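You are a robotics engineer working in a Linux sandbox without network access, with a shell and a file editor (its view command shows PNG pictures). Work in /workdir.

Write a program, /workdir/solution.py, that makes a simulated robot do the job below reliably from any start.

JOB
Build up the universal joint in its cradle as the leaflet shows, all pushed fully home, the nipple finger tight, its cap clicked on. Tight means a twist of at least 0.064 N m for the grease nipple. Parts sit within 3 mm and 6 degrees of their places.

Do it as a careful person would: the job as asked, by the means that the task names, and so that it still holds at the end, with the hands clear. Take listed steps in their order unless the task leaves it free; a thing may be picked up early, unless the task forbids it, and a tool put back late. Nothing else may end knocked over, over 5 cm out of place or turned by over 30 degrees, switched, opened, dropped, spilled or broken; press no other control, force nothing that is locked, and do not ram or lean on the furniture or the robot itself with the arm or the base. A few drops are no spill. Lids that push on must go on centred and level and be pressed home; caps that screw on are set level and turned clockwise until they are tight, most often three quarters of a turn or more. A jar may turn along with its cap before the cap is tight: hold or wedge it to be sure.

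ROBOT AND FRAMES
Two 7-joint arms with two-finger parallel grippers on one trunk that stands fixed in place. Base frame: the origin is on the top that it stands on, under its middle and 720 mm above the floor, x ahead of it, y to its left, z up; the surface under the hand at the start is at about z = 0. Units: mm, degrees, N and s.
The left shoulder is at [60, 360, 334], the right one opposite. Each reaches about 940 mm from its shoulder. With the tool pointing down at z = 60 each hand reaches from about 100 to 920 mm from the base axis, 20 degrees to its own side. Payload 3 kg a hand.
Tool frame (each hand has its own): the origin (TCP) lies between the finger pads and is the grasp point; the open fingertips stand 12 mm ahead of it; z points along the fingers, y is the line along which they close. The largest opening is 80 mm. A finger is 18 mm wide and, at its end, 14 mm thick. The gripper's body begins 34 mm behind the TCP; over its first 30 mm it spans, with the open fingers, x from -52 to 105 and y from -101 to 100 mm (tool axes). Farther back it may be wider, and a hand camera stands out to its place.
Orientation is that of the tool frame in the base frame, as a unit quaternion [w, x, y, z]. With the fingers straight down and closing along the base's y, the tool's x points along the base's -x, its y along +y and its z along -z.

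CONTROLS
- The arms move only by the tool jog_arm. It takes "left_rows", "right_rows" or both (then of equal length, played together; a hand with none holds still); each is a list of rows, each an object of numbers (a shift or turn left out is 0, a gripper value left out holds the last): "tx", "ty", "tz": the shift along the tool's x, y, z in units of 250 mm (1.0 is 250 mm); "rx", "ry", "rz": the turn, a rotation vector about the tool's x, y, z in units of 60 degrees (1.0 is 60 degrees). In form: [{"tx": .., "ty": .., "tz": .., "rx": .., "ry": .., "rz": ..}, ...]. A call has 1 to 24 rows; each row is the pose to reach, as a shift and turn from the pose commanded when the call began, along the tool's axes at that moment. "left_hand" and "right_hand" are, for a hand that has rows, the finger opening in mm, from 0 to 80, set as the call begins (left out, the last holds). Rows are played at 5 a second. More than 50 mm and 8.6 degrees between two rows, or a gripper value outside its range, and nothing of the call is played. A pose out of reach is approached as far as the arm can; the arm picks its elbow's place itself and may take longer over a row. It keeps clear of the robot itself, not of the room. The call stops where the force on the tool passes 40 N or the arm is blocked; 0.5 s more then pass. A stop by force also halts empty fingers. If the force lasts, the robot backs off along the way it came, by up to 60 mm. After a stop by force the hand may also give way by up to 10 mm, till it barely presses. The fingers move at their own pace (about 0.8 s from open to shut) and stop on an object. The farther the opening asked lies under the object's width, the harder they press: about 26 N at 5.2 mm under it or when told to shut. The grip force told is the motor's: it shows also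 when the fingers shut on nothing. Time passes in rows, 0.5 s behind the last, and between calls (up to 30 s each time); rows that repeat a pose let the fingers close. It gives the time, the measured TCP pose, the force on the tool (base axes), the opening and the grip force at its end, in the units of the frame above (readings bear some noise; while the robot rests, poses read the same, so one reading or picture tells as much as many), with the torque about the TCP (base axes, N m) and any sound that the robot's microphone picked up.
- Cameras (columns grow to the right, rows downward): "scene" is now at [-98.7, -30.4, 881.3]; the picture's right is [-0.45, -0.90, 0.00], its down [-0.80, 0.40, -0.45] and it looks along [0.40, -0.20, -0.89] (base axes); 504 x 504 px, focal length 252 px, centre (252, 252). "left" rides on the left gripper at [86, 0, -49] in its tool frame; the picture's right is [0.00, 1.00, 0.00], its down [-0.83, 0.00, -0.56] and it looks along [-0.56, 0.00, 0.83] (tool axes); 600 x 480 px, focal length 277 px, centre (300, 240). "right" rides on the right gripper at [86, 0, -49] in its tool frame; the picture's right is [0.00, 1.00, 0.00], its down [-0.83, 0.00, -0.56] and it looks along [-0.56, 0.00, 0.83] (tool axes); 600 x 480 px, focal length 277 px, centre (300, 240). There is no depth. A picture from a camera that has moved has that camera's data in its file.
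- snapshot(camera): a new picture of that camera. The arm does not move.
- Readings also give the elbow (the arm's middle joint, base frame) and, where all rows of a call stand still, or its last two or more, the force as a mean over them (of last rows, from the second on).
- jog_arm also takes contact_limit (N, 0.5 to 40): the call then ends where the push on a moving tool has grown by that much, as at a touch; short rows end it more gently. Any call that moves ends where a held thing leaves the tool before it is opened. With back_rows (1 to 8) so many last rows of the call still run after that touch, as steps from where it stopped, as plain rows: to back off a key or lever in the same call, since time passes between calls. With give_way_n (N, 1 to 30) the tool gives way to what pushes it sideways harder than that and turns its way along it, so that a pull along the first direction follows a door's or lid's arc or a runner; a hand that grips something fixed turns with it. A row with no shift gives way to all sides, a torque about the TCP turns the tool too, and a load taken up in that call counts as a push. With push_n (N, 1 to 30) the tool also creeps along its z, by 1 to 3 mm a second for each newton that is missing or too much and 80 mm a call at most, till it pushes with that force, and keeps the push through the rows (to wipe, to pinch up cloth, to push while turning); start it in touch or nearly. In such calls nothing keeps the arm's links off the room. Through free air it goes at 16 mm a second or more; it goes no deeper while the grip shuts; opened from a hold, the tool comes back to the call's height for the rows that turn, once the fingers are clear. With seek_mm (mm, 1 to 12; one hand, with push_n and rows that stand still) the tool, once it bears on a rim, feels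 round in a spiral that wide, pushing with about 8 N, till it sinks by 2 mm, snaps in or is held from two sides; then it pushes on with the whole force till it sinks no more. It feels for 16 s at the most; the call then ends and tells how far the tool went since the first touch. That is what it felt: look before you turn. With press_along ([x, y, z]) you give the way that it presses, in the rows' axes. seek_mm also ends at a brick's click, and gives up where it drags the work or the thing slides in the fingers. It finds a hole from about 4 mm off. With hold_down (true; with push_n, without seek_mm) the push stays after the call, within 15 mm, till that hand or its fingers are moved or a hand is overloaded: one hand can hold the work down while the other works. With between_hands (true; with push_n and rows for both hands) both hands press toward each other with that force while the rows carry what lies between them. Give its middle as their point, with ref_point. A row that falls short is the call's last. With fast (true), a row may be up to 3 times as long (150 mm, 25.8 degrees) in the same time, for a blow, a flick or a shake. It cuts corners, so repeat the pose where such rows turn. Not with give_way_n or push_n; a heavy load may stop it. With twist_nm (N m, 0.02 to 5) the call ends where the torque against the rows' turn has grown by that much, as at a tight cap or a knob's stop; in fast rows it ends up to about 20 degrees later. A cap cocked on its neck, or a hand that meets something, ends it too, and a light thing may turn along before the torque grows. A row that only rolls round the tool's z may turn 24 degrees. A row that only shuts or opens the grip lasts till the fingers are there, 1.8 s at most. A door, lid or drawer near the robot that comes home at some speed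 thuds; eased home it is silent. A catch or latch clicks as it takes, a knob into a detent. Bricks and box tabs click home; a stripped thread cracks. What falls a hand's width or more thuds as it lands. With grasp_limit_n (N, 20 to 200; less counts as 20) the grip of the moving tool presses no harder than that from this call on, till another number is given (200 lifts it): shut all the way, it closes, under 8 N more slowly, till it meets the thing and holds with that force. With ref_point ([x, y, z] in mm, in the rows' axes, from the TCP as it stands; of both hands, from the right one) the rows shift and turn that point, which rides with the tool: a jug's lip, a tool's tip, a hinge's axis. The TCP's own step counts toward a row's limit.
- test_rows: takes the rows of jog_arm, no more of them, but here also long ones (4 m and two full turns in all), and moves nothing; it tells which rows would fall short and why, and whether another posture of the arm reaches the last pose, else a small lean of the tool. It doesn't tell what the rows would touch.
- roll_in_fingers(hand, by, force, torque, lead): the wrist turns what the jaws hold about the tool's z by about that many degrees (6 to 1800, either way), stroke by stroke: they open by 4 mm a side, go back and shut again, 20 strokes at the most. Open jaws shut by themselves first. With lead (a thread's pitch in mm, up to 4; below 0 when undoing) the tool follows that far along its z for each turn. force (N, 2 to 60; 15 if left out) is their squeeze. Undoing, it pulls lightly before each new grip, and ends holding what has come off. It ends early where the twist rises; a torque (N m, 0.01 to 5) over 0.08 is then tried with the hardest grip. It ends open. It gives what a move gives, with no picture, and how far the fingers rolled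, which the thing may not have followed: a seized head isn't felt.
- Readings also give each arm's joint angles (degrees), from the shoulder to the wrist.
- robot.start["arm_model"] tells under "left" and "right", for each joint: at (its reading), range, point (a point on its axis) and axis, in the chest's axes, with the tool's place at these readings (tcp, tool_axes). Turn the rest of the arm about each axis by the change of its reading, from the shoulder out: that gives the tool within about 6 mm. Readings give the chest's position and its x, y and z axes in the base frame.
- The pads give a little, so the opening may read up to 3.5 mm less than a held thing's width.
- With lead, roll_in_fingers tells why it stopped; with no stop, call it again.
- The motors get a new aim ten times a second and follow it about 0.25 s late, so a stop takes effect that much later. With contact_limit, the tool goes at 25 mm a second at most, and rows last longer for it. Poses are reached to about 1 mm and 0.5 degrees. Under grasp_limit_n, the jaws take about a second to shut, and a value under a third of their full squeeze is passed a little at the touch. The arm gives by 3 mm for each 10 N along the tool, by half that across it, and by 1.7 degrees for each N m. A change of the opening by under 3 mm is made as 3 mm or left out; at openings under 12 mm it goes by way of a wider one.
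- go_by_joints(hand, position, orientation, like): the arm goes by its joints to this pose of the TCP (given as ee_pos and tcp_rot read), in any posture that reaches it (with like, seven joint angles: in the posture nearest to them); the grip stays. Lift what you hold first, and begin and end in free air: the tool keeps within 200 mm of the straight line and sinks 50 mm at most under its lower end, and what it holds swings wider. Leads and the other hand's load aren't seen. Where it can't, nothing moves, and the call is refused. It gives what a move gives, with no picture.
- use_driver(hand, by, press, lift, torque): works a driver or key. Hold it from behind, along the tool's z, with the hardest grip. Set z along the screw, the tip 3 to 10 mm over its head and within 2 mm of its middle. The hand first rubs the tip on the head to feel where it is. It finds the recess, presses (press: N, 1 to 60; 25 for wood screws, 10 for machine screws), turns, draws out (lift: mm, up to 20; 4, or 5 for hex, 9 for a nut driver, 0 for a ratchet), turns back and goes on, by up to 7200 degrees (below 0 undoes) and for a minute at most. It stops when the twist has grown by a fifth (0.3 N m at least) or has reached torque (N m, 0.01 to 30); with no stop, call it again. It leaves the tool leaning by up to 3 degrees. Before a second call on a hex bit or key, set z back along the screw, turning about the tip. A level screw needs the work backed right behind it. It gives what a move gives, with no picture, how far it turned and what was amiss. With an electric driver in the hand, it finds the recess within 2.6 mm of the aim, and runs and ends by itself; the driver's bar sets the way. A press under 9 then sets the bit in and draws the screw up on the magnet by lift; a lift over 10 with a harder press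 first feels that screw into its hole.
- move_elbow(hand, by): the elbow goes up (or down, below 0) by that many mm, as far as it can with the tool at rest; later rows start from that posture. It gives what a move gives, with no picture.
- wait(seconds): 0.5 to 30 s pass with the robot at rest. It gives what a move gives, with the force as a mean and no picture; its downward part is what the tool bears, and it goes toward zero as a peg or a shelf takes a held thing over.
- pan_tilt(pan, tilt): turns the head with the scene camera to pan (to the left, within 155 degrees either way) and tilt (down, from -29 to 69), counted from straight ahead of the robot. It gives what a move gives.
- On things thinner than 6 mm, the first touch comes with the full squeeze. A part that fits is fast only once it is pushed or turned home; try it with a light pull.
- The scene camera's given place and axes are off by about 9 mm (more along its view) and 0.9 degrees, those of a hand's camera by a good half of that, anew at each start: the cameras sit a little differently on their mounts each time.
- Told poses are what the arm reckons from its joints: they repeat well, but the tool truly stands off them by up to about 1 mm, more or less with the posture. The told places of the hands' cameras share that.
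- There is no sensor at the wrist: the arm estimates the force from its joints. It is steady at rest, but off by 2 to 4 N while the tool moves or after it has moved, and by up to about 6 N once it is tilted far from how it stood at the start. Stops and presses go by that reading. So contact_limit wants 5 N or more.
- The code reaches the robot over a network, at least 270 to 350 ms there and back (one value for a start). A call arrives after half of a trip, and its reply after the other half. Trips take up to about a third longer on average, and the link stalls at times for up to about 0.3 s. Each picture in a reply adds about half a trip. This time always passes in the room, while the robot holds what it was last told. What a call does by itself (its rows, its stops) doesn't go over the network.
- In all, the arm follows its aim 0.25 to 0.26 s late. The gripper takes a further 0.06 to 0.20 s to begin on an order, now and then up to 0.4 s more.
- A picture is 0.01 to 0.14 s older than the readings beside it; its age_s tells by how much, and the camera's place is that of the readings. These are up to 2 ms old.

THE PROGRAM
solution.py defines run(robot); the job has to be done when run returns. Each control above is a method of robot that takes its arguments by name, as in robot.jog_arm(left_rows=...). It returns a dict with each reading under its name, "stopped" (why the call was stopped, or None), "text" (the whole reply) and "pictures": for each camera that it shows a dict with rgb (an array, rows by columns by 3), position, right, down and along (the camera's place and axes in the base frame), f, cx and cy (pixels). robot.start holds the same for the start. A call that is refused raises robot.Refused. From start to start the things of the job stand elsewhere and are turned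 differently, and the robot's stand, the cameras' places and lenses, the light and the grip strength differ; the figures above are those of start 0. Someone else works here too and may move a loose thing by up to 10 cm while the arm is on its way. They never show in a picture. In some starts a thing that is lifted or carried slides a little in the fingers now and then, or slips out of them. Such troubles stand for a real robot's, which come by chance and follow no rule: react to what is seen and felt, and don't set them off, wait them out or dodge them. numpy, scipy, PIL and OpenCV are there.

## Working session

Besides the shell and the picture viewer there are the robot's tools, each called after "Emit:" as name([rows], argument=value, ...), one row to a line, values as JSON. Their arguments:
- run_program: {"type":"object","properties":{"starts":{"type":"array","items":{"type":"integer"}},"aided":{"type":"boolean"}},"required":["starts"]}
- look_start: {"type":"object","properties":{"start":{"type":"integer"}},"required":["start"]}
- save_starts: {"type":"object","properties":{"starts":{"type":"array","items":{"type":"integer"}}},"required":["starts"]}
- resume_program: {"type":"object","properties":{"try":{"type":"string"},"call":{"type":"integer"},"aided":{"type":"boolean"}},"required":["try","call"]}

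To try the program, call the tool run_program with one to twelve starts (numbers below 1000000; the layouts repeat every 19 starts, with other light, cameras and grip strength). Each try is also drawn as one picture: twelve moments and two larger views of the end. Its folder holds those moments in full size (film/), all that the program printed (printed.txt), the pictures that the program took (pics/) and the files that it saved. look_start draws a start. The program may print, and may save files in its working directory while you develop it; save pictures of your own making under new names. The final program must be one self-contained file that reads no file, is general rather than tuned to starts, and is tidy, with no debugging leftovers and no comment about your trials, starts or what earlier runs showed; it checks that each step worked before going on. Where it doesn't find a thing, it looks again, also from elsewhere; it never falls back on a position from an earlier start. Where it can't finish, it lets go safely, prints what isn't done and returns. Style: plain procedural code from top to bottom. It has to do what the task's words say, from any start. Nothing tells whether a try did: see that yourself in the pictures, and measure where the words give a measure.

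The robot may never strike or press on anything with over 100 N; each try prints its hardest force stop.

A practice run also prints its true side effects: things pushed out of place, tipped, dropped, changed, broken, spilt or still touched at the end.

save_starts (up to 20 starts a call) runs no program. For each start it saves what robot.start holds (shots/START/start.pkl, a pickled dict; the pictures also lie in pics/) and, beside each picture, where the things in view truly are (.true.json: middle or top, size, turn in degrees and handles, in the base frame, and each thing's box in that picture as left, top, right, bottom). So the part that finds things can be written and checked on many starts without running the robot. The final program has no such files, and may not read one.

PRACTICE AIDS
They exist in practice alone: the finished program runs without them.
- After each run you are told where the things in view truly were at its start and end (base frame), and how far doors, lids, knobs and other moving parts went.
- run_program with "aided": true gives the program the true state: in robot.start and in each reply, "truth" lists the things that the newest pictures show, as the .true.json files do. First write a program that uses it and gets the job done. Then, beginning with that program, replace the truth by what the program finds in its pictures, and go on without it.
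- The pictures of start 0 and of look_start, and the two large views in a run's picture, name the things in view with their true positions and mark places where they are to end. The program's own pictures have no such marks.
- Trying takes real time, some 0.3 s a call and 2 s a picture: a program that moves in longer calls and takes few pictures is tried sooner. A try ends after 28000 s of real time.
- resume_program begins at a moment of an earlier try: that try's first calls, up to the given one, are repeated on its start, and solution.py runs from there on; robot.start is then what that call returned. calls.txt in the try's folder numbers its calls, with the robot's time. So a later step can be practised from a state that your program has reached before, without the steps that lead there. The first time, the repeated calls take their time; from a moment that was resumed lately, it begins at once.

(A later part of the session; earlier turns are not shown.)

View /workdir/m1.png

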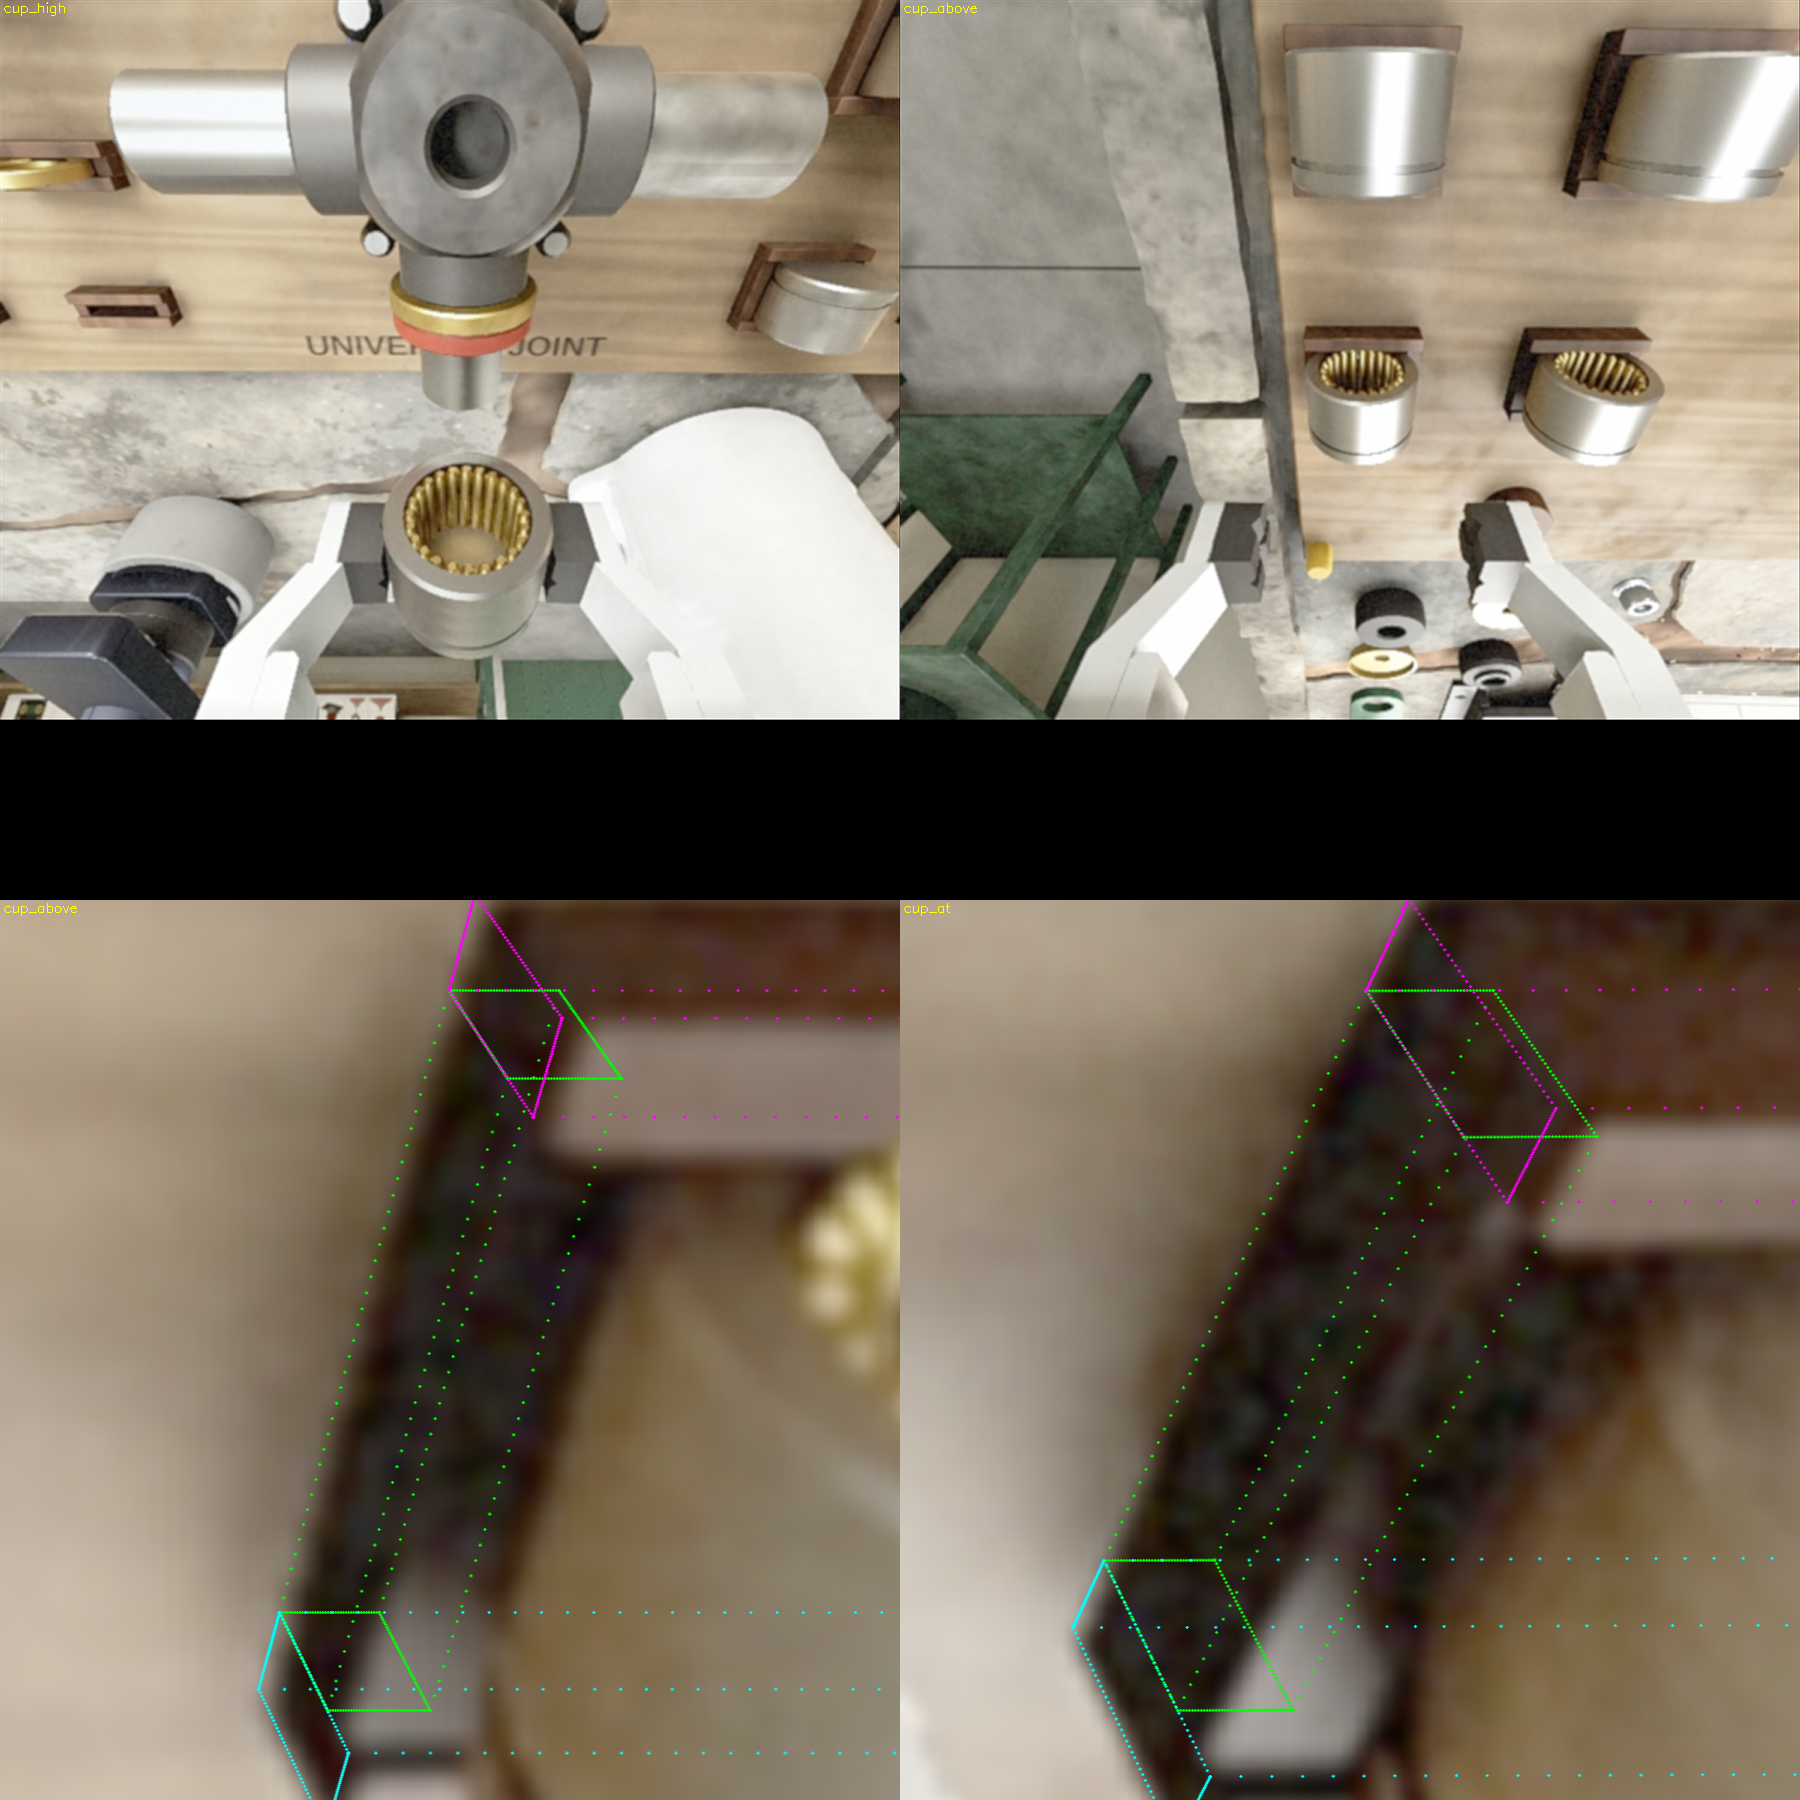

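```bash
cd /workdir; wc -l src/*; cat dev/build.sh; cat src/10_geometry.py src/20_arm.py
```

```text
   75 src/10_geometry.py
  126 src/20_arm.py
  117 src/30_room.py
  234 src/40_motion.py
  201 src/50_vision.py
   58 src/55_models.py
  128 src/60_finding.py
   81 src/65_measuring.py
  105 src/70_grips.py
  206 src/80_steps.py
   41 src/90_run.py
   32 src/dev_helpers.py
 1404 total
#!/bin/bash
# dev/build.sh [final] [extra.py]
cd /workdir
if [ "$1" = final ]; then
  cat src/[0-9]*.py | grep -v '# DEV$' | python3 -c "
import sys,re
s=sys.stdin.read()
s=re.sub(r'\n{4,}','\n\n\n',s).rstrip('\n')+'\n'
open('solution.py','w').write(s)"
else
  cat src/[0-8]*.py src/dev_helpers.py src/9*.py $1 > solution.py
fi
python3 -m py_compile solution.py
"""Builds up the universal joint: dust rings, seals, needle cups, grease nipple, dust cap.

Lengths are in mm and angles in degrees. A pose is a pair (position, rotation matrix) in the base frame.
"""
import itertools

import cv2
import numpy as np
from scipy.optimize import least_squares
from scipy.spatial.transform import Rotation

X, Y, Z = np.eye(3)
HANDS = ("left", "right")
STATE = {}


# ---------------------------------------------------------------- geometry

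def unit(v):
    v = np.asarray(v, float)
    return v / np.maximum(np.linalg.norm(v, axis=-1, keepdims=True), 1e-9)


def length(v):
    return np.linalg.norm(v, axis=-1)


def turn(vector):
    """Rotation matrices of rotation vectors."""
    return Rotation.from_rotvec(np.asarray(vector, float), degrees=True).as_matrix()


def turn_vector(matrix):
    return Rotation.from_matrix(matrix).as_rotvec(degrees=True)


def about(axis, angles):
    """Rotation matrices about one of the coordinate axes."""
    return turn(np.multiply.outer(angles, axis))


def swing(a, b):
    """The smallest rotation that takes direction a to direction b."""
    normal = np.cross(unit(a), unit(b))
    return turn(unit(normal) * np.degrees(np.arctan2(length(normal), unit(a) @ unit(b))))


def angle_between(a, b):
    return np.degrees(np.arccos(np.clip(unit(a) @ unit(b), -1, 1)))


def compose(a, b):
    return a[0] + a[1] @ b[0], a[1] @ b[1]


def inverse(a):
    return -a[1].T @ a[0], a[1].T


def shifted(pose, by):
    return pose[0] + by, pose[1]


def place(pose, points):
    return pose[0] + np.asarray(points, float) @ pose[1].T


def moved(cylinders, pose):
    return [(place(pose, centre), pose[1] @ axis, *sizes) for centre, axis, *sizes in cylinders]


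def spun(pose, angle):
    """A pose turned about its own z."""
    return pose[0], pose[1] @ about(Z, angle)


# ---------------------------------------------------------------- the arms

# The left arm is reckoned as the mirror image of the right one.
MIRROR = {"left": np.diag([1.0, -1.0, 1.0]), "right": np.eye(3)}
DOWN = np.diag([-1.0, 1.0, -1.0])
UPPER_ARM = np.array([82.5, 0.0, 316.0])
FOREARM = np.array([-82.5, 0.0, 384.0])
WRIST_TO_TCP = np.array([88.0, 0.0, -207.0])
LIMITS = np.array([[-164, 164], [-99, 99], [-164, 164], [6, 174], [-164, 164], [-33, 179], [-209, 119]], float)
PARKED = {"left": np.array([-10, -20, 0, 125, 0, 75, -10.0]), "right": np.array([15, -45, 0, 110, 0, 115, 0.0])}
FINGERTIP = 12.0
PAD_HALF_WIDTH = 8.6

# Balls (x, y, z, radius) that fill the links, each in its own frame.
SHOULDER_BALLS = [(0, -65, 0, 60), (0, 0, 0, 60), (0, 65, 0, 60)]
UPPER_BALLS = [(0, 0, 70, 58), (0, 0, 140, 58), (0, 0, 210, 58), (82, -55, 316, 58), (82, 55, 316, 58)]
FOREARM_BALLS = [(-82, 0, 100, 58), (-82, 0, 170, 56), (-82, 0, 240, 50)]
WRIST_BALLS = [(0, y, z, 48) for y in (-60, 60) for z in (-80, 0)]
FLANGE_BALLS = [(88, 0, z, 45) for z in (40, 0, -40, -80)]
HAND_BALLS = ([(x, y, -46, 12) for x in (-12, 12) for y in np.linspace(-90, 90, 19)]
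              + [(0, y, -74, 29) for y in np.linspace(-75, 75, 7)]
              + [(94, 0, -70, 22), (55, 0, -80, 20), (-38, 0, -66, 20), (0, -62, -122, 26), (0, 62, -122, 26)])


def finger_balls(opening):
    pads = [(x, y, z, 3) for x in (-6, 0, 6) for y in (3, 11.4) for z in (9, 3, -3)]
    shanks = [(0, 13, -14, 10), (0, 17, -26, 11)]
    return np.array([(x, side * (y + opening / 2), z, r) for side in (-1, 1) for x, y, z, r in pads + shanks])


def link_frames(hand, joints):
    """Origins and axes of shoulder, upper arm, forearm, wrist, flange and tool for many postures."""
    q = np.atleast_2d(joints)
    shoulder = np.tile(STATE["shoulder"][hand] @ MIRROR[hand], (len(q), 1))
    r1 = about(Z, q[:, 0])
    r3 = r1 @ about(Y, q[:, 1]) @ about(Z, q[:, 2])
    r4 = r3 @ about(Y, q[:, 3])
    r5 = r4 @ about(Z, q[:, 4])
    r6 = r5 @ about(Y, q[:, 5] - 180)
    elbow = shoulder + r3 @ UPPER_ARM
    wrist = elbow + r4 @ FOREARM
    frames = [(shoulder, r1), (shoulder, r3), (elbow, r4), (wrist, r5), (wrist, r6),
              (wrist + r6 @ WRIST_TO_TCP, r6 @ about(Z, -q[:, 6]) @ DOWN)]
    return [(p @ MIRROR[hand], MIRROR[hand] @ r @ MIRROR[hand]) for p, r in frames]


def tool_at(hand, joints):
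    position, axes = link_frames(hand, joints)[-1]
    return position[0], axes[0]


def postures(hand, pose):
    """The joint angles that reach a tool pose, sampled along the last joint."""
    mirror = MIRROR[hand]
    q7 = np.arange(LIMITS[6, 0], LIMITS[6, 1], 2.5)
    r6 = mirror @ pose[1] @ mirror @ DOWN @ about(Z, q7)
    wrist = mirror @ (pose[0] - STATE["shoulder"][hand]) - r6 @ WRIST_TO_TCP
    upper, fore = length(UPPER_ARM), length(FOREARM)
    cosine = (upper ** 2 + fore ** 2 - length(wrist) ** 2) / (2 * upper * fore)
    q4 = 180 - np.degrees(np.arccos(np.clip(cosine, -1, 1))) + angle_between(UPPER_ARM, FOREARM)
    from_forearm = about(Y, -q4) @ UPPER_ARM + FOREARM
    from_flange = np.einsum("nji,nj->ni", r6, wrist)
    sine = from_flange[:, 1] / from_forearm[:, 0]
    possible = (abs(cosine) < 1) & (abs(sine) < 1)
    roll = np.degrees(np.arcsin(np.clip(sine, -1, 1)))
    found = []
    for q5 in (-roll, roll % 360 - 180):
        from_wrist = np.einsum("nji,nj->ni", about(Z, q5), from_forearm)
        bend = np.degrees(np.arctan2(from_wrist[:, 0], from_wrist[:, 2])
                          - np.arctan2(from_flange[:, 0], from_flange[:, 2]))
        r3 = r6 @ about(Y, -bend) @ about(Z, -q5) @ about(Y, -q4)
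        for sign in (1, -1):
            shoulder = np.degrees([np.arctan2(sign * r3[:, 1, 2], sign * r3[:, 0, 2]),
                                   sign * np.arccos(np.clip(r3[:, 2, 2], -1, 1)),
                                   np.arctan2(sign * r3[:, 2, 1], -sign * r3[:, 2, 0])])
            found.append(np.c_[shoulder.T, q4, q5, bend % 360 - 180, q7][possible])
    found = np.vstack(found)
    return found[joint_room(found) > 2]


def joint_room(joints):
    """Degrees left to the nearest joint limit or to the stretched elbow."""
    room = np.minimum(joints - LIMITS[:, 0], LIMITS[:, 1] - joints).min(axis=-1)
    return np.minimum(room, joints[..., 3] - 38)


def balls_of(frames, groups):
    """Centres (postures, balls, 3) and radii of groups of balls that ride on these frames."""
    groups = [np.array(group, float) for group in groups]
    centres = [p[:, None] + group[:, :3] @ r.transpose(0, 2, 1) for (p, r), group in zip(frames, groups)]
    return np.concatenate(centres, axis=1), np.concatenate([group[:, 3] for group in groups])


def ball_gap(a, b):
    """The smallest gap between two sets of balls, for each posture."""
    square = (a[0] ** 2).sum(-1)[:, :, None] + (b[0] ** 2).sum(-1)[:, None] - 2 * a[0] @ b[0].transpose(0, 2, 1)
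    return (np.sqrt(np.maximum(square, 0)) - a[1][:, None] - b[1]).min(axis=(1, 2))


def cylinder_gap(balls, cylinders):
    """The smallest gap between balls and cylinders (centre, axis, half length, radius), for each posture."""
    centre, axis, half, radius = (np.array(column, float) for column in zip(*cylinders))
    along = balls[0] @ axis.T - (centre * axis).sum(1)
    square = (balls[0] ** 2).sum(-1)[..., None] - 2 * balls[0] @ centre.T + (centre ** 2).sum(1)
    axial, radial = abs(along) - half, np.sqrt(np.maximum(square - along ** 2, 0)) - radius
    gap = np.hypot(np.maximum(axial, 0), np.maximum(radial, 0)) + np.minimum(np.maximum(axial, radial), 0)
    return (gap - balls[1][:, None]).min(axis=(1, 2))


def robot_gap(hand, frames, other_joints):
    """How clear an arm is of itself, the bases, the mast and the other arm."""
    links = [SHOULDER_BALLS, UPPER_BALLS, FOREARM_BALLS, WRIST_BALLS, FLANGE_BALLS, HAND_BALLS[::3] + HAND_BALLS[-5:]]
    fixed = [((-60, 0, 450), Z, 450, 60)]
    for x, y, z in STATE["shoulder"].values():
        fixed += [((x, y, z - 100), Z, 100, 55), ((x, y, z - 260), Z, 74, 78)]
    outer = balls_of(frames[2:], links[2:])
    other = balls_of(link_frames(other_hand(hand), other_joints), links)
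    return np.min([cylinder_gap(outer, fixed),
                   ball_gap(balls_of(frames[3:], links[3:]), balls_of(frames[:2], links[:2])),
                   ball_gap(balls_of(frames[1:], links[1:]), other)], axis=0)


def other_hand(hand):
    return HANDS[hand == "left"]
```

```bash
cd /workdir; cat src/30_room.py src/40_motion.py
```

```text
# ---------------------------------------------------------------- the kit

# The kit's frame lies in the middle of the cross: z up, x the way that the closed ends of the cups face.
BOARD_TOP = -79.0
BOARD_THICKNESS = 15.0
BOARD_CORNERS = np.array([[-120.0, -264.0], [160.0, 256.0]])
JOURNALS = np.array([-X, -Y, Y, X])
JOURNAL_END = 64.0
CROSS_TOP = 17.0
PINS = [((x, y, -5), Z, 13, 3) for x in (-19.5, 19.5) for y in (-19.5, 19.5)]
CROSS_CYLINDERS = ([((0, 0, -76), Z, 3, 42), ((0, 0, -45), Z, 28, 28), ((0, 0, 0), Z, CROSS_TOP, 22)] + PINS
                   + [((0, 0, 0), axis, half, radius) for axis in (X, Y) for half, radius in ((64, 11), (31, 15))])

# For each kind of part: its radius, half its length, its width between the fingers, and how far from the middle
# of the cross it sits when home.
RADIUS = {"dust ring": 18.0, "seal": 17.5, "cup": 19.0, "nipple": 8.5, "cap": 7.0}
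HALF = {"dust ring": 2.5, "seal": 3.0, "cup": 13.5, "nipple": 13.0, "cap": 7.0}
WIDTH = {"dust ring": 5.0, "seal": 6.0, "cup": 38.0, "nipple": 15.0, "cap": 14.0}
HOME = {"dust ring": 33.5, "seal": 39.0, "cup": 55.5, "nipple": 23.0, "cap": 33.0}
RINGS = ("dust ring", "seal")
HOLDERS = {"dust ring": [(x, 149.0, -61.0) for x in (99.0, 41.0, -17.0, -75.0)],
           "seal": [(x, 229.0, -61.5) for x in (99.0, 41.0, -17.0, -75.0)],
           "cup": [(x, y, -60.0) for x in (20.0, -65.0) for y in (-229.0, -149.0)],
           "nipple": [(105.0, -150.0, -61.0)]}

# A part is a dict: its kind, what it is "on" (the kit, the cross, a hand, or None if that is not known), its pose
# there, its holder, the axis of the cross that is its seat, whether it is fast (tight or clicked on), and whether
# it is home. A part's z is its own axis, which points away from the cross once it is fitted.


def upright(axis):
    """Axes with z along a direction and x as far up as can be."""
    side = unit(np.cross(axis, Z)) if abs(axis[2]) < 0.99 else unit(np.cross(axis, X))
    return np.column_stack([np.cross(side, axis), side, axis])


def new_part(kind, holder):
    return {"kind": kind, "on": holder and "kit", "pose": holder, "holder": holder, "seat": None,
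            "fast": False, "home": False}


def list_parts():
    """All parts in the order of the leaflet."""
    return [new_part(kind, (np.array(centre), about(Z, 30) if kind == "nipple" else upright(X)))
            for kind, centres in HOLDERS.items() for centre in centres] + [new_part("cap", None)]


def frame_of(name):
    return tool_pose(name) if name in HANDS else STATE[name]


def pose_of(part):
    return compose(frame_of(part["on"]), part["pose"])


def note_pose(part, on, pose):
    part.update(on=on, pose=compose(inverse(frame_of(on)), pose))


def parts_on(*names):
    return [part for part in STATE["parts"] if part["on"] in names]


def others(parts, without):
    return [part for part in parts if not any(part is gone for gone in without)]


def obstacles(without=()):
    """The cross, the holders and the parts, as cylinders."""
    slots = [((x, y, BOARD_TOP), Y, 20, 8.5) for x, y, _ in HOLDERS["dust ring"] + HOLDERS["seal"]]
    frames = [((x, y, BOARD_TOP), Z, 8, 27) for x, y, _ in HOLDERS["cup"]]
    stands = [((x, y, BOARD_TOP), Z, 13, 14) for x, y, _ in HOLDERS["nipple"]]
    things = moved(CROSS_CYLINDERS, STATE["cross"]) + moved(slots + frames + stands, STATE["kit"])
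    for part in others(parts_on("kit", "cross"), without):
        things += moved([((0, 0, 0), Z, HALF[part["kind"]], RADIUS[part["kind"]])], pose_of(part))
    return things


def off_board(points):
    """How far points lie beside the board."""
    flat = place(inverse(STATE["kit"]), points)[..., :2]
    return length(flat - np.clip(flat, *BOARD_CORNERS))


def board_gap(balls):
    """The gap to the board and the table."""
    above = balls[0][..., 2] - STATE["kit"][0][2] - BOARD_TOP
    return (np.minimum(np.hypot(off_board(balls[0]), np.maximum(above, 0)), above + BOARD_THICKNESS) - balls[1]).min()


def ground_gap(balls, clutter):
    """The gap to the board and to whatever may stand round it, the higher the farther off."""
    height = STATE["kit"][0][2] + BOARD_TOP + np.clip(1.3 * (off_board(balls[0]) - 25), 0, clutter)
    return (balls[0][..., 2] - balls[1] - height).min(axis=1)


def grasp_gap(poses, openings, things):
    """How clear the hand is of these things and of the ground in these poses; below zero it would touch."""
    frame = [tuple(np.array(column) for column in zip(*poses))]
    body = balls_of(frame, [HAND_BALLS])
    fingers = balls_of(frame, [np.vstack([finger_balls(opening) for opening in openings])])
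    if min(cylinder_gap(fingers, things).min(), board_gap(fingers)) < 0:
        return -1.0
    return min(cylinder_gap(body, things).min(), ground_gap(body, 15).min()) - 3


def travel_slack(hand, joints, things):
    """For many postures, how much more room there is than travelling needs: to the kit, and to the robot."""
    frames = link_frames(hand, joints)
    load = [(*part["pose"][0], 22) for part in parts_on(hand)]
    tool = np.vstack([HAND_BALLS, finger_balls(reading(hand, "opening"))[::2]] + load)
    balls = balls_of(frames[3:], [WRIST_BALLS, FLANGE_BALLS, tool])
    reach = 800 - length(frames[-1][0][:, :2] - STATE["kit"][0][:2] * 0.5)
    room = np.min([cylinder_gap(balls, things), ground_gap(balls, 265), reach], axis=0)
    return np.c_[room - 30, robot_gap(hand, frames, reading(other_hand(hand), "joint angles")) - 40]



# ---------------------------------------------------------------- moving

def reading(hand, name):
    return np.array(STATE["readings"][f"{hand}_{name}"], float)


def tool_pose(hand):
    w, x, y, z = reading(hand, "tcp_rot")
    return reading(hand, "ee_pos"), Rotation.from_quat([x, y, z, w]).as_matrix()


def aimed_pose(hand):
    """The pose that the arm was last told to hold; rows count from there."""
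    return STATE["aim"].get(hand) or tool_pose(hand)


def note_reply(hand, reply, aim=None):
    """Keeps the readings after a move, and tells whether it reached its aim. Notices a part that has slipped out."""
    STATE["readings"] = reply
    STATE["heard"] += str(reply.get("heard", ""))
    reached = aim is not None and not reply["stopped"] and length(tool_pose(hand)[0] - aim[0]) < 6
    STATE["aim"][hand] = aim if reached else None
    for part in parts_on(hand):
        if reading(hand, "opening") < WIDTH[part["kind"]] - 3.5:
            print(f"The {part['kind']} has slipped out of the fingers.")
            part["on"] = None
    return reached


def rows_to(hand, poses):
    rows = []
    for pose in poses:
        shift, axes = compose(inverse(aimed_pose(hand)), pose)
        values = np.r_[shift / 250, turn_vector(axes) / 60]
        rows.append(dict(zip(("tx", "ty", "tz", "rx", "ry", "rz"), values.tolist())))
    return rows


def line(start, end, step):
    spin = turn_vector(end[1] @ start[1].T)
    count = int(max(length(end[0] - start[0]) / step, length(spin) / 8)) + 1
    return [(start[0] + (end[0] - start[0]) * k, turn(spin * k) @ start[1]) for k in np.arange(1, count + 1) / count]


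def jog(robot, hand, poses, opening=None, **options):
    """Plays poses as rows. Tells whether the last one was reached."""
    if opening is not None:
        options[f"{hand}_hand"] = float(opening)
    reply = robot.jog_arm(**{f"{hand}_rows": rows_to(hand, poses)}, **options)
    reached = note_reply(hand, reply, poses[-1])
    debug('jog', hand, reply, poses[-1])  # DEV
    return reached


def move(robot, hand, *legs, opening=None, **options):
    """Moves the tool along straight legs (pose, mm per row). Tells whether it got to the end."""
    poses = [aimed_pose(hand)]
    for pose, step in legs:
        poses += line(poses[-1], pose, step)
    return all(jog(robot, hand, poses[k:k + 24], opening, **options) for k in range(1, len(poses), 24))


def settle(robot, hand, tolerance):
    """Makes up for what the tool stands off its aim."""
    aim = aimed_pose(hand)
    for _ in range(2):
        if length(tool_pose(hand)[0] - aim[0]) > tolerance:
            STATE["aim"][hand] = None
            move(robot, hand, (aim, 5))


def set_fingers(robot, hand, opening):
    jog(robot, hand, [aimed_pose(hand)] * 3, opening)
    return float(reading(hand, "opening"))


def go_by_joints(robot, hand, joints):
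    position, axes = tool_at(hand, joints)
    x, y, z, w = Rotation.from_matrix(axes).as_quat().tolist()
    try:
        reply = robot.go_by_joints(hand=hand, position=position.tolist(), orientation=[w, x, y, z],
                                   like=joints.tolist())
    except robot.Refused as e:  # DEV
        print('   refused', joints.round(), e)  # DEV
        return False  # DEV
    except robot.Refused:
        return False
    reached = note_reply(hand, reply, (position, axes))
    debug('goq', hand, reply, (position, axes), joints)  # DEV
    return reached and abs(reading(hand, "joint angles") - joints).max() < 25


def hops(hand, start, goal):
    """Splits a move of the joints into hops in which the tool keeps near a straight line."""
    path = link_frames(hand, np.linspace(start, goal, 9))[-1][0]
    if abs(goal - start).max() < 100 and length(path - np.linspace(path[0], path[-1], 9)).max() < 35:
        return [goal]
    return hops(hand, start, (start + goal) / 2) + hops(hand, (start + goal) / 2, goal)


def find_route(hand, start, goal, seed):
    """Postures that lead from start to goal with room to spare, or None."""
    ends, things = np.array([start, goal]), obstacles()
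    at_ends = travel_slack(hand, ends, things) - 2

    def free(a, b):
        joints = np.linspace(a, b, int(abs(b - a).max() / 2.5) + 2)
        needed = (at_ends + 0.3 * length(joints[:, None] - ends)[..., None]).min(axis=1)
        return (travel_slack(hand, joints, things) >= np.minimum(needed, 0)).all()

    def walk_back(node):
        return [node[0]] + (walk_back(node[1]) if node[1] else [])

    random = np.random.default_rng(seed)
    trees = [[(start, None)], [(goal, None)]]
    path = [start, goal] if seed == 0 and free(start, goal) else None
    for count in range(1500):
        if path:
            break
        side = count % 2
        aim = start + (goal - start) * random.random() + random.normal(0, min(5 + count / 6, 60), 7)
        aim = np.clip(aim, LIMITS[:, 0] + 4, LIMITS[:, 1] - 4)
        near = min(trees[side], key=lambda node: length(node[0] - aim))
        new = near[0] + (aim - near[0]) * min(1, 60 / length(aim - near[0]))
        if free(near[0], new):
            trees[side].append((new, near))
            across = min(trees[1 - side], key=lambda node: length(node[0] - new))
            if free(new, across[0]):
                path = (walk_back(trees[side][-1])[::-1] + walk_back(across))[::1 - 2 * side]
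    if path is None:
        return None
    route, at = [], 0
    while at < len(path) - 1:
        ahead = next(k for k in range(len(path) - 1, at, -1) if k == at + 1 or free(path[at], path[k]))
        route += hops(hand, path[at], path[ahead])
        at = ahead
    return route


def travel(robot, hand, joints):
    """Takes an arm to a posture through free air. Tells whether it got there with what it held."""
    load = len(parts_on(hand))
    for seed in range(3):
        route = find_route(hand, reading(hand, "joint angles"), joints, seed)
        if route is None:
            return False
        if all(go_by_joints(robot, hand, waypoint) and len(parts_on(hand)) == load for waypoint in route):
            return True
        if len(parts_on(hand)) < load:
            return False
    return False


def park(robot, hand):
    return abs(reading(hand, "joint angles") - PARKED[hand]).max() < 10 or travel(robot, hand, PARKED[hand])


def backed(pose, by):
    return shifted(pose, -by * pose[1][:, 2])


# ---------------------------------------------------------------- choosing how to reach
# A stroke is a list of tool poses: the arm travels to the first by its joints and goes on by rows.
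# An option is (merit, hand, stroke, posture to begin in); a merit is about 1 at best.

def ease(hand, joints):
    """1 where a posture leaves plenty of room, 0 or less where it leaves none."""
    gap = robot_gap(hand, link_frames(hand, joints), PARKED[other_hand(hand)])
    return np.minimum(np.minimum((gap - 10) / 40, (joint_room(joints) - 3) / 15), 1)


def effort(a, b):
    """The merit that a move between two postures costs."""
    return abs(a - b).max() / 900


def ways_to_play(hand, stroke):
    """Clearly different postures in which to begin a stroke, as (merit, posture), the best first."""
    first = joints = postures(hand, stroke[0])
    if not len(first):
        return []
    merit = ease(hand, first)
    for pose in stroke[1:]:
        ahead = postures(hand, pose)
        if not len(ahead):
            return []
        steps = length(joints[:, None] - ahead)
        joints = ahead[steps.argmin(axis=1)]
        merit = np.minimum(merit, np.where(steps.min(axis=1) < 70, ease(hand, joints), 0))
    feasible = merit > 0
    merit -= abs(first[:, [1, 2, 4]]) @ [0.001, 0.001, 0.001]
    ways = []
    for k in np.argsort(-merit):
        if feasible[k] and len(ways) < 3 and all(length(first[k] - way[1]) > 60 for way in ways):
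            ways.append((merit[k], first[k]))
    return ways


def ranked(hand, strokes, openings, without=()):
    """The options that a hand has to play one of these strokes, the best first."""
    options, things = [], obstacles(without)
    for stroke in strokes:
        gap = grasp_gap(stroke, openings, things)
        if gap > 0:
            cost = max(0, 1 - gap / 8) / 2 + angle_between(stroke[0][1][:, 2], -Z) / 150
            options += [(merit - cost, hand, stroke, posture) for merit, posture in ways_to_play(hand, stroke)]
    return sorted(options, key=lambda option: -option[0])


def begin_best(robot, options):
    """Takes a hand to the start of the best stroke that the robot can play. Gives hand and stroke, or None twice."""
    def worth(option):
        merit, hand, stroke, posture = option
        aims = {**PARKED, hand: posture}
        repeats = sum(length(stroke[1][0] - tried[0]) < 15 and length(turn_vector(stroke[1][1] @ tried[1].T)) < 12
                      for tried in STATE["tried"])
        return merit - 0.3 * repeats - sum(effort(reading(arm, "joint angles"), aims[arm]) for arm in HANDS)

    load = len(parts_on(*HANDS))
    for _ in range(5):
        if not options or len(parts_on(*HANDS)) < load:
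            break
        merit, hand, stroke, posture = max(options, key=worth)
        print(f'   begin {hand} merit {merit:.2f} at', stroke[1][0].round(1), 'z', stroke[1][1][:, 2].round(2), 'x', stroke[1][1][:, 0].round(2))  # DEV
        if park(robot, other_hand(hand)) and travel(robot, hand, posture):
            text = robot.test_rows(**{f"{hand}_rows": rows_to(hand, stroke)})["text"]
            if "short" not in text:
                STATE["tried"].append(stroke[1])
                return hand, stroke
            print('   stroke refused', posture.round(), text)  # DEV
        options = [option for option in options if option[1] != hand or length(option[3] - posture) > 25]
    return None, None
```

```bash
cd /workdir; cat src/70_grips.py src/80_steps.py
```

```text
# ---------------------------------------------------------------- ways to hold and to push a part
# A grip is a tool pose in the frame of the part.

SIDE_ON = np.column_stack([Z, Y, -X])
OPENING = {"dust ring": 18.0, "seal": 18.0, "cup": 50.0, "nipple": 28.0, "cap": 26.0}
RELEASE = {"dust ring": 12.0, "seal": 12.0, "cup": 47.0, "nipple": 25.0, "cap": 24.0}
PUSH_OPENING = {"dust ring": 26.0, "seal": 26.0, "cup": 20.0, "cap": 0.0}

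# How far from the middle of the cross a part is still clear of its seat, from where on it stays when let go,
# and how far in the hand takes it.
CLEAR = {"dust ring": 71.0, "seal": 71.0, "cup": 82.0, "nipple": 35.0, "cap": 47.0}
ENGAGED = {"dust ring": 58.7, "seal": 58.7, "cup": 66.0, "nipple": 29.0, "cap": 37.0}
TAKEN_TO = {"dust ring": 54.0, "seal": 57.3, "cup": 53.0, "nipple": 25.5, "cap": 28.0}


def both_ways(grips):
    return [spun(grip, angle) for grip in grips for angle in (0, 180)]


def tip_depth(tilt):
    """How far the lowest corner of the fingertips lies under the TCP when the tool leans."""
    return FINGERTIP * np.cos(np.radians(tilt)) + PAD_HALF_WIDTH * abs(np.sin(np.radians(tilt)))


def from_the_end(tip_height, tilts):
    """Grips from the outer end of a part, with the lowest corner of the fingertips at a height along it."""
    return both_ways((Z * (tip_height + tip_depth(tilt)), about(Y, tilt - 90) @ SIDE_ON) for tilt in tilts)


def grips_for(kind):
    """Rings are pinched by their wall, at one side; cups are held across, nipple and cap from above."""
    if kind in RINGS:
        return [compose(grip, (-X * 21.6, np.eye(3))) for grip in both_ways([spun((X * 5, SIDE_ON), 90)])]
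    if kind == "cup":
        return both_ways((X * (tip_depth(tilt) - 9), about(Y, tilt) @ SIDE_ON) for tilt in range(-40, 41, 10))
    if kind == "nipple":
        return from_the_end(-3.5, [0, 15, 30, 45])
    return [compose(grip, (X * aside, np.eye(3))) for grip in from_the_end(-5, [0, 15, 30]) for aside in (0, -4, 4)]


def pushes_for(kind):
    """Tool poses that touch a part's outer face: astride the journal, or with the fingertips on the cap."""
    if kind == "cap":
        return from_the_end(HALF[kind], [0, 15, 30])
    return both_ways([(X * 3.5 + Z * (HALF[kind] + PAD_HALF_WIDTH), SIDE_ON)])


def from_above(pose, grip, step):
    """The angles by which a grip may be turned round a part so that the hand still comes from above."""
    return [angle for angle in range(0, 360, step) if compose(spun(pose, angle), grip)[1][2, 2] < -0.55]


def pick_strokes(part, grip):
    pose = pose_of(part)
    step = {"nipple": 60, "cap": 30}.get(part["kind"], 15)
    grasps = [compose(spun(pose, angle), grip) for angle in from_above(pose, grip, step)]
    return [[backed(grasp, 60), grasp, shifted(grasp, Z * 110)] for grasp in grasps]


def seat_strokes(axis, grip, outer, inner):
    """Strokes that come down beside a seat and then go in along it."""
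    strokes = []
    for angle in from_above(seat(axis, 0), grip, 30 if axis[2] else 15):
        start, end = (compose(spun(seat(axis, distance), angle), grip) for distance in (outer, inner))
        strokes.append([backed(start, 40), start, end, backed(end, 60)])
    return strokes


def place_options(hand, part, axis, grip):
    kind = part["kind"]
    strokes = seat_strokes(axis, grip, CLEAR[kind], max(TAKEN_TO[kind], HOME[kind]))
    without = [part] + [fitted for fitted in parts_on("cross") if fitted["kind"] == "nipple"]
    return ranked(hand, strokes, [RELEASE[kind], WIDTH[kind]], without)


def ways_to_place(part, axis):
    """For each hand and grip, the options to put a part on a seat."""
    return [place_options(hand, part, axis, grip) for hand in HANDS for grip in grips_for(part["kind"])]


def ways_to_pick(part, without):
    """For each hand and grip, the options to pick a part up."""
    openings = [OPENING[part["kind"]], WIDTH[part["kind"]]]
    return [ranked(hand, pick_strokes(part, grip), openings, without)
            for hand in HANDS for grip in grips_for(part["kind"])]


def carries(picking, placing):
    """The options to pick a part up, each rated together with the best way to put it down afterwards."""
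    return [(max(min(merit, put[0]) + (merit + put[0]) / 5 - effort(posture, put[3]) for put in puts[:10]),
             hand, stroke, posture)
            for picks, puts in zip(picking, placing) if puts for merit, hand, stroke, posture in picks[:10]]


def share_out(parts):
    """Which journal gets which of these parts, taken in this order, so that the hardest carry is the easiest."""
    picking = [ways_to_pick(part, parts[:k + 1]) for k, part in enumerate(parts)]
    placing = [ways_to_place(parts[0], axis) for axis in JOURNALS]
    table = np.array([[max([option[0] for option in carries(picks, puts)], default=-2) for puts in placing]
                      for picks in picking])
    print('   share', parts[0]["kind"], '\n', table.round(2))  # DEV
    orders = itertools.permutations(range(len(JOURNALS)))
    return JOURNALS[list(max(orders, key=lambda order: sorted(table[range(len(parts)), order].round(2))))]


# ---------------------------------------------------------------- the steps

def withdraw(robot, hand, opening=None):
    """Backs the tool out along its fingers, first opening them if asked."""
    here = aimed_pose(hand)
    waiting = [] if opening is None else [(here, 1)] * 4
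    move(robot, hand, *waiting, (backed(here, 22), 8), (backed(here, 60), 20), opening=opening)


def come_down(robot, hand, goal, opening, tolerance):
    """Lines the tool up over a goal and lowers it there. Tells whether nothing was in the way."""
    above = backed(goal, min(30, length(goal[0] - aimed_pose(hand)[0])))
    if not move(robot, hand, (above, 5), (backed(goal, 6), 5), (goal, 2), opening=opening, contact_limit=8):
        withdraw(robot, hand)
        return False
    settle(robot, hand, tolerance)
    return True


def pick_up(robot, part):
    """Takes a resting part in a grip that suits its seat."""
    kind = part["kind"]
    hand, stroke = begin_best(robot, carries(ways_to_pick(part, [part]), ways_to_place(part, part["seat"])))
    if hand is None:
        return
    grip = compose(inverse(pose_of(part)), stroke[1])
    if not measure_resting(take_view(robot, hand), part):
        part["on"] = None
    elif come_down(robot, hand, compose(pose_of(part), grip), OPENING[kind], 0.9 if kind in RINGS else 1.4):
        if abs(set_fingers(robot, hand, 0) - WIDTH[kind] + 1) > 2.5:
            withdraw(robot, hand, OPENING[kind])
            return
        note_pose(part, hand, pose_of(part))
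        part["pose"] = part["pose"][0] * [1, 0, 1], part["pose"][1]
        here = aimed_pose(hand)
        move(robot, hand, (shifted(here, Z * 20), 7), (shifted(here, Z * 110), 23))


def seating_pose(part, distance):
    """The tool pose, turned as little as can be, that puts a held part on the line of its seat."""
    centre, axes = seat(part["seat"], distance)
    tool = aimed_pose(part["on"])[1]
    tool = swing(tool @ part["pose"][1][:, 2], axes[:, 2]) @ tool
    return centre - tool @ part["pose"][0], tool


def put_on(robot, part):
    """Takes a held part to its seat, slides or presses it on and lets go."""
    hand, kind, axis = part["on"], part["kind"], part["seat"]
    if begin_best(robot, place_options(hand, part, axis, inverse(part["pose"])))[0] is None:
        return
    view = take_view(robot, hand)
    measure_held(view, part)
    if not measure_cross(view):
        find_cross_again(robot, [hand])
        return
    if not come_down(robot, hand, seating_pose(part, CLEAR[kind]), None, 1.2) or part["on"] != hand:
        return
    view = take_view(robot, hand)
    measure_cross(view)
    measure_held(view, part, moved(cross_model() + CROSS_BODY, STATE["cross"]))
    STATE["heard"] = ""
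    step = max(0.9, (CLEAR[kind] - TAKEN_TO[kind]) / 20)
    start, end = seating_pose(part, CLEAR[kind]), seating_pose(part, TAKEN_TO[kind])
    move(robot, hand, (start, 2), (end, step), contact_limit=16 if kind == "cap" else 8)
    if part["on"] != hand:
        withdraw(robot, hand, RELEASE[kind])
        return
    distance = distance_out(pose_of(part), axis)
    print('   taken to', distance.round(2), STATE["heard"])  # DEV
    if distance > ENGAGED[kind]:
        move(robot, hand, (start, 4))
        withdraw(robot, hand)
        return
    note_pose(part, "cross", seat(axis, distance))
    part["fast"] = "snap" in STATE["heard"]
    withdraw(robot, hand, RELEASE[kind])
    check_seat(take_view(robot, hand), part)


def check_seat(view, part, span=5):
    """Measures how far out a part sits, and notes whether it is home. Tells whether it was seen."""
    kind = part["kind"]
    measure_cross(view)
    expected = distance_out(pose_of(part), part["seat"])
    seen = measure_seated(view, part, max(expected - span, HOME[kind] - 1.5), max(expected, HOME[kind]) + span)
    part["home"] = (seen and distance_out(pose_of(part), part["seat"]) < HOME[kind] + 1.3
                    and (part["fast"] or not part["seat"][2]))
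    if not seen:
        part["on"] = None
    return seen


def push_home(robot, part):
    """Pushes a part that hangs on its seat as far as it goes."""
    kind, axis = part["kind"], part["seat"]
    outer = max(distance_out(pose_of(part), axis) + 6, 0 if axis[2] else JOURNAL_END - 4)
    strokes = [stroke for push in pushes_for(kind) for stroke in seat_strokes(axis, push, outer, HOME[kind])]
    hand, stroke = begin_best(robot, [option for hand in HANDS
                                      for option in ranked(hand, strokes, [PUSH_OPENING[kind]], [part])])
    if hand is None:
        return
    push = compose(inverse(seat(axis, outer)), stroke[1])
    if not measure_cross(take_view(robot, hand)):
        find_cross_again(robot, HANDS)
    elif come_down(robot, hand, compose(seat(axis, outer), push), PUSH_OPENING[kind], 1.2):
        near, end = (compose(seat(axis, HOME[kind] + by), push) for by in (2, -7 if kind == "cap" else -2.3))
        move(robot, hand, (near, 2), (end, 0.8), contact_limit=18 if kind == "cap" else 8)
        distance = distance_out(compose(tool_pose(hand), inverse(push)), axis)
        print('   pushed to', distance.round(2), reading(hand, "wrist_force"))  # DEV
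        note_pose(part, "cross", seat(axis, distance))
        part["fast"] = True
        clear = compose(seat(axis, distance + 4), push)
        move(robot, hand, (clear, 3), (backed(clear, 22), 8), (backed(clear, 60), 20))
        check_seat(take_view(robot, hand), part)


def screw_in(robot, part):
    """Turns the nipple, which stands in its hole, until it is finger tight."""
    distance = distance_out(pose_of(part), Z)
    strokes = seat_strokes(Z, grips_for("nipple")[0], distance + 15, distance)
    strokes = [stroke[:3] + [spun(stroke[2], angle) for angle in (-50, 0, 50, 0)] + stroke[3:] for stroke in strokes]
    hand, stroke = begin_best(robot, [option for hand in HANDS
                                      for option in ranked(hand, strokes, [OPENING["nipple"]], [part])])
    if hand is None:
        return
    grip = compose(inverse(seat(Z, distance)), stroke[2])
    if not (check_seat(take_view(robot, hand), part)
            and come_down(robot, hand, compose(pose_of(part), grip), OPENING["nipple"], 0.8)):
        return
    take_view(robot, hand)  # DEV
    for _ in range(4):
        reply = robot.roll_in_fingers(hand=hand, by=720, force=15, torque=0.1, lead=1.5)
        note_reply(hand, reply)
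        debug('roll', hand, reply)  # DEV
        if reply["stopped"]:
            break
    part["fast"] = "torque asked" in str(reply["stopped"])
    note_pose(part, "cross", seat(Z, distance_out(compose(tool_pose(hand), inverse(grip)), Z)))
    withdraw(robot, hand)
    check_seat(take_view(robot, hand), part)


def find_cross_again(robot, hands):
    """Looks for the cross from higher up, in case the kit has been moved. Gives the picture, or None."""
    before = STATE["cross"]
    for view in look_from_above(robot, hands, [(before[0], 300)]):
        search_cross(view, 120)
        STATE["cross"] = fit_pose([view], cross_model(), STATE["cross"], np.array([5, 5, 0.3, 0.1, 0.1, 4]), cross_cover())
        if support(view, moved(cross_model(), STATE["cross"]), cross_cover()) > 0.4:
            STATE["kit"] = compose(STATE["cross"], compose(inverse(before), STATE["kit"]))
            return view
        STATE["cross"] = before
    return None


def search_part(robot, part):
    view = find_cross_again(robot, HANDS)
    if view and part["kind"] == "cap":
        for _, pose in spot_cap(view)[:1]:
            note_pose(part, "kit", pose)
            return True
    return False


def install(robot, part):
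    """Brings a part home on its seat from wherever it is. Tells whether that worked."""
    STATE["tried"] = []
    for _ in range(9):
        print('STEP', part["kind"], part["seat"], part["on"], STATE["readings"]["t"], 'calls', CALLS[0])  # DEV
        if part["on"] is None:
            if not search_part(robot, part):
                return False
        elif part["on"] == "kit":
            pick_up(robot, part)
        elif part["on"] in HANDS:
            put_on(robot, part)
        elif part["kind"] == "nipple":
            screw_in(robot, part)
        else:
            push_home(robot, part)
        if part["home"]:
            return True
    return False


def inspect(robot):
    """Looks at the whole cross, and measures the outermost part on each journal."""
    outermost = {tuple(part["seat"]): part for part in parts_on("cross") if not part["seat"][2]}
    for view in look_from_above(robot, HANDS, [(STATE["cross"][0], 190)]):
        for part in outermost.values():
            check_seat(view, part, 25)


def finish(robot, parts):
    """Works on these parts until a look at the cross shows that they are all home. Gives one that is not, or None."""
    for _ in range(4):
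        for part in parts:
            if not part["home"] and not install(robot, part):
                return part
        inspect(robot)
        if all(part["home"] for part in parts):
            break
    return next((part for part in parts if not part["home"]), None)
```

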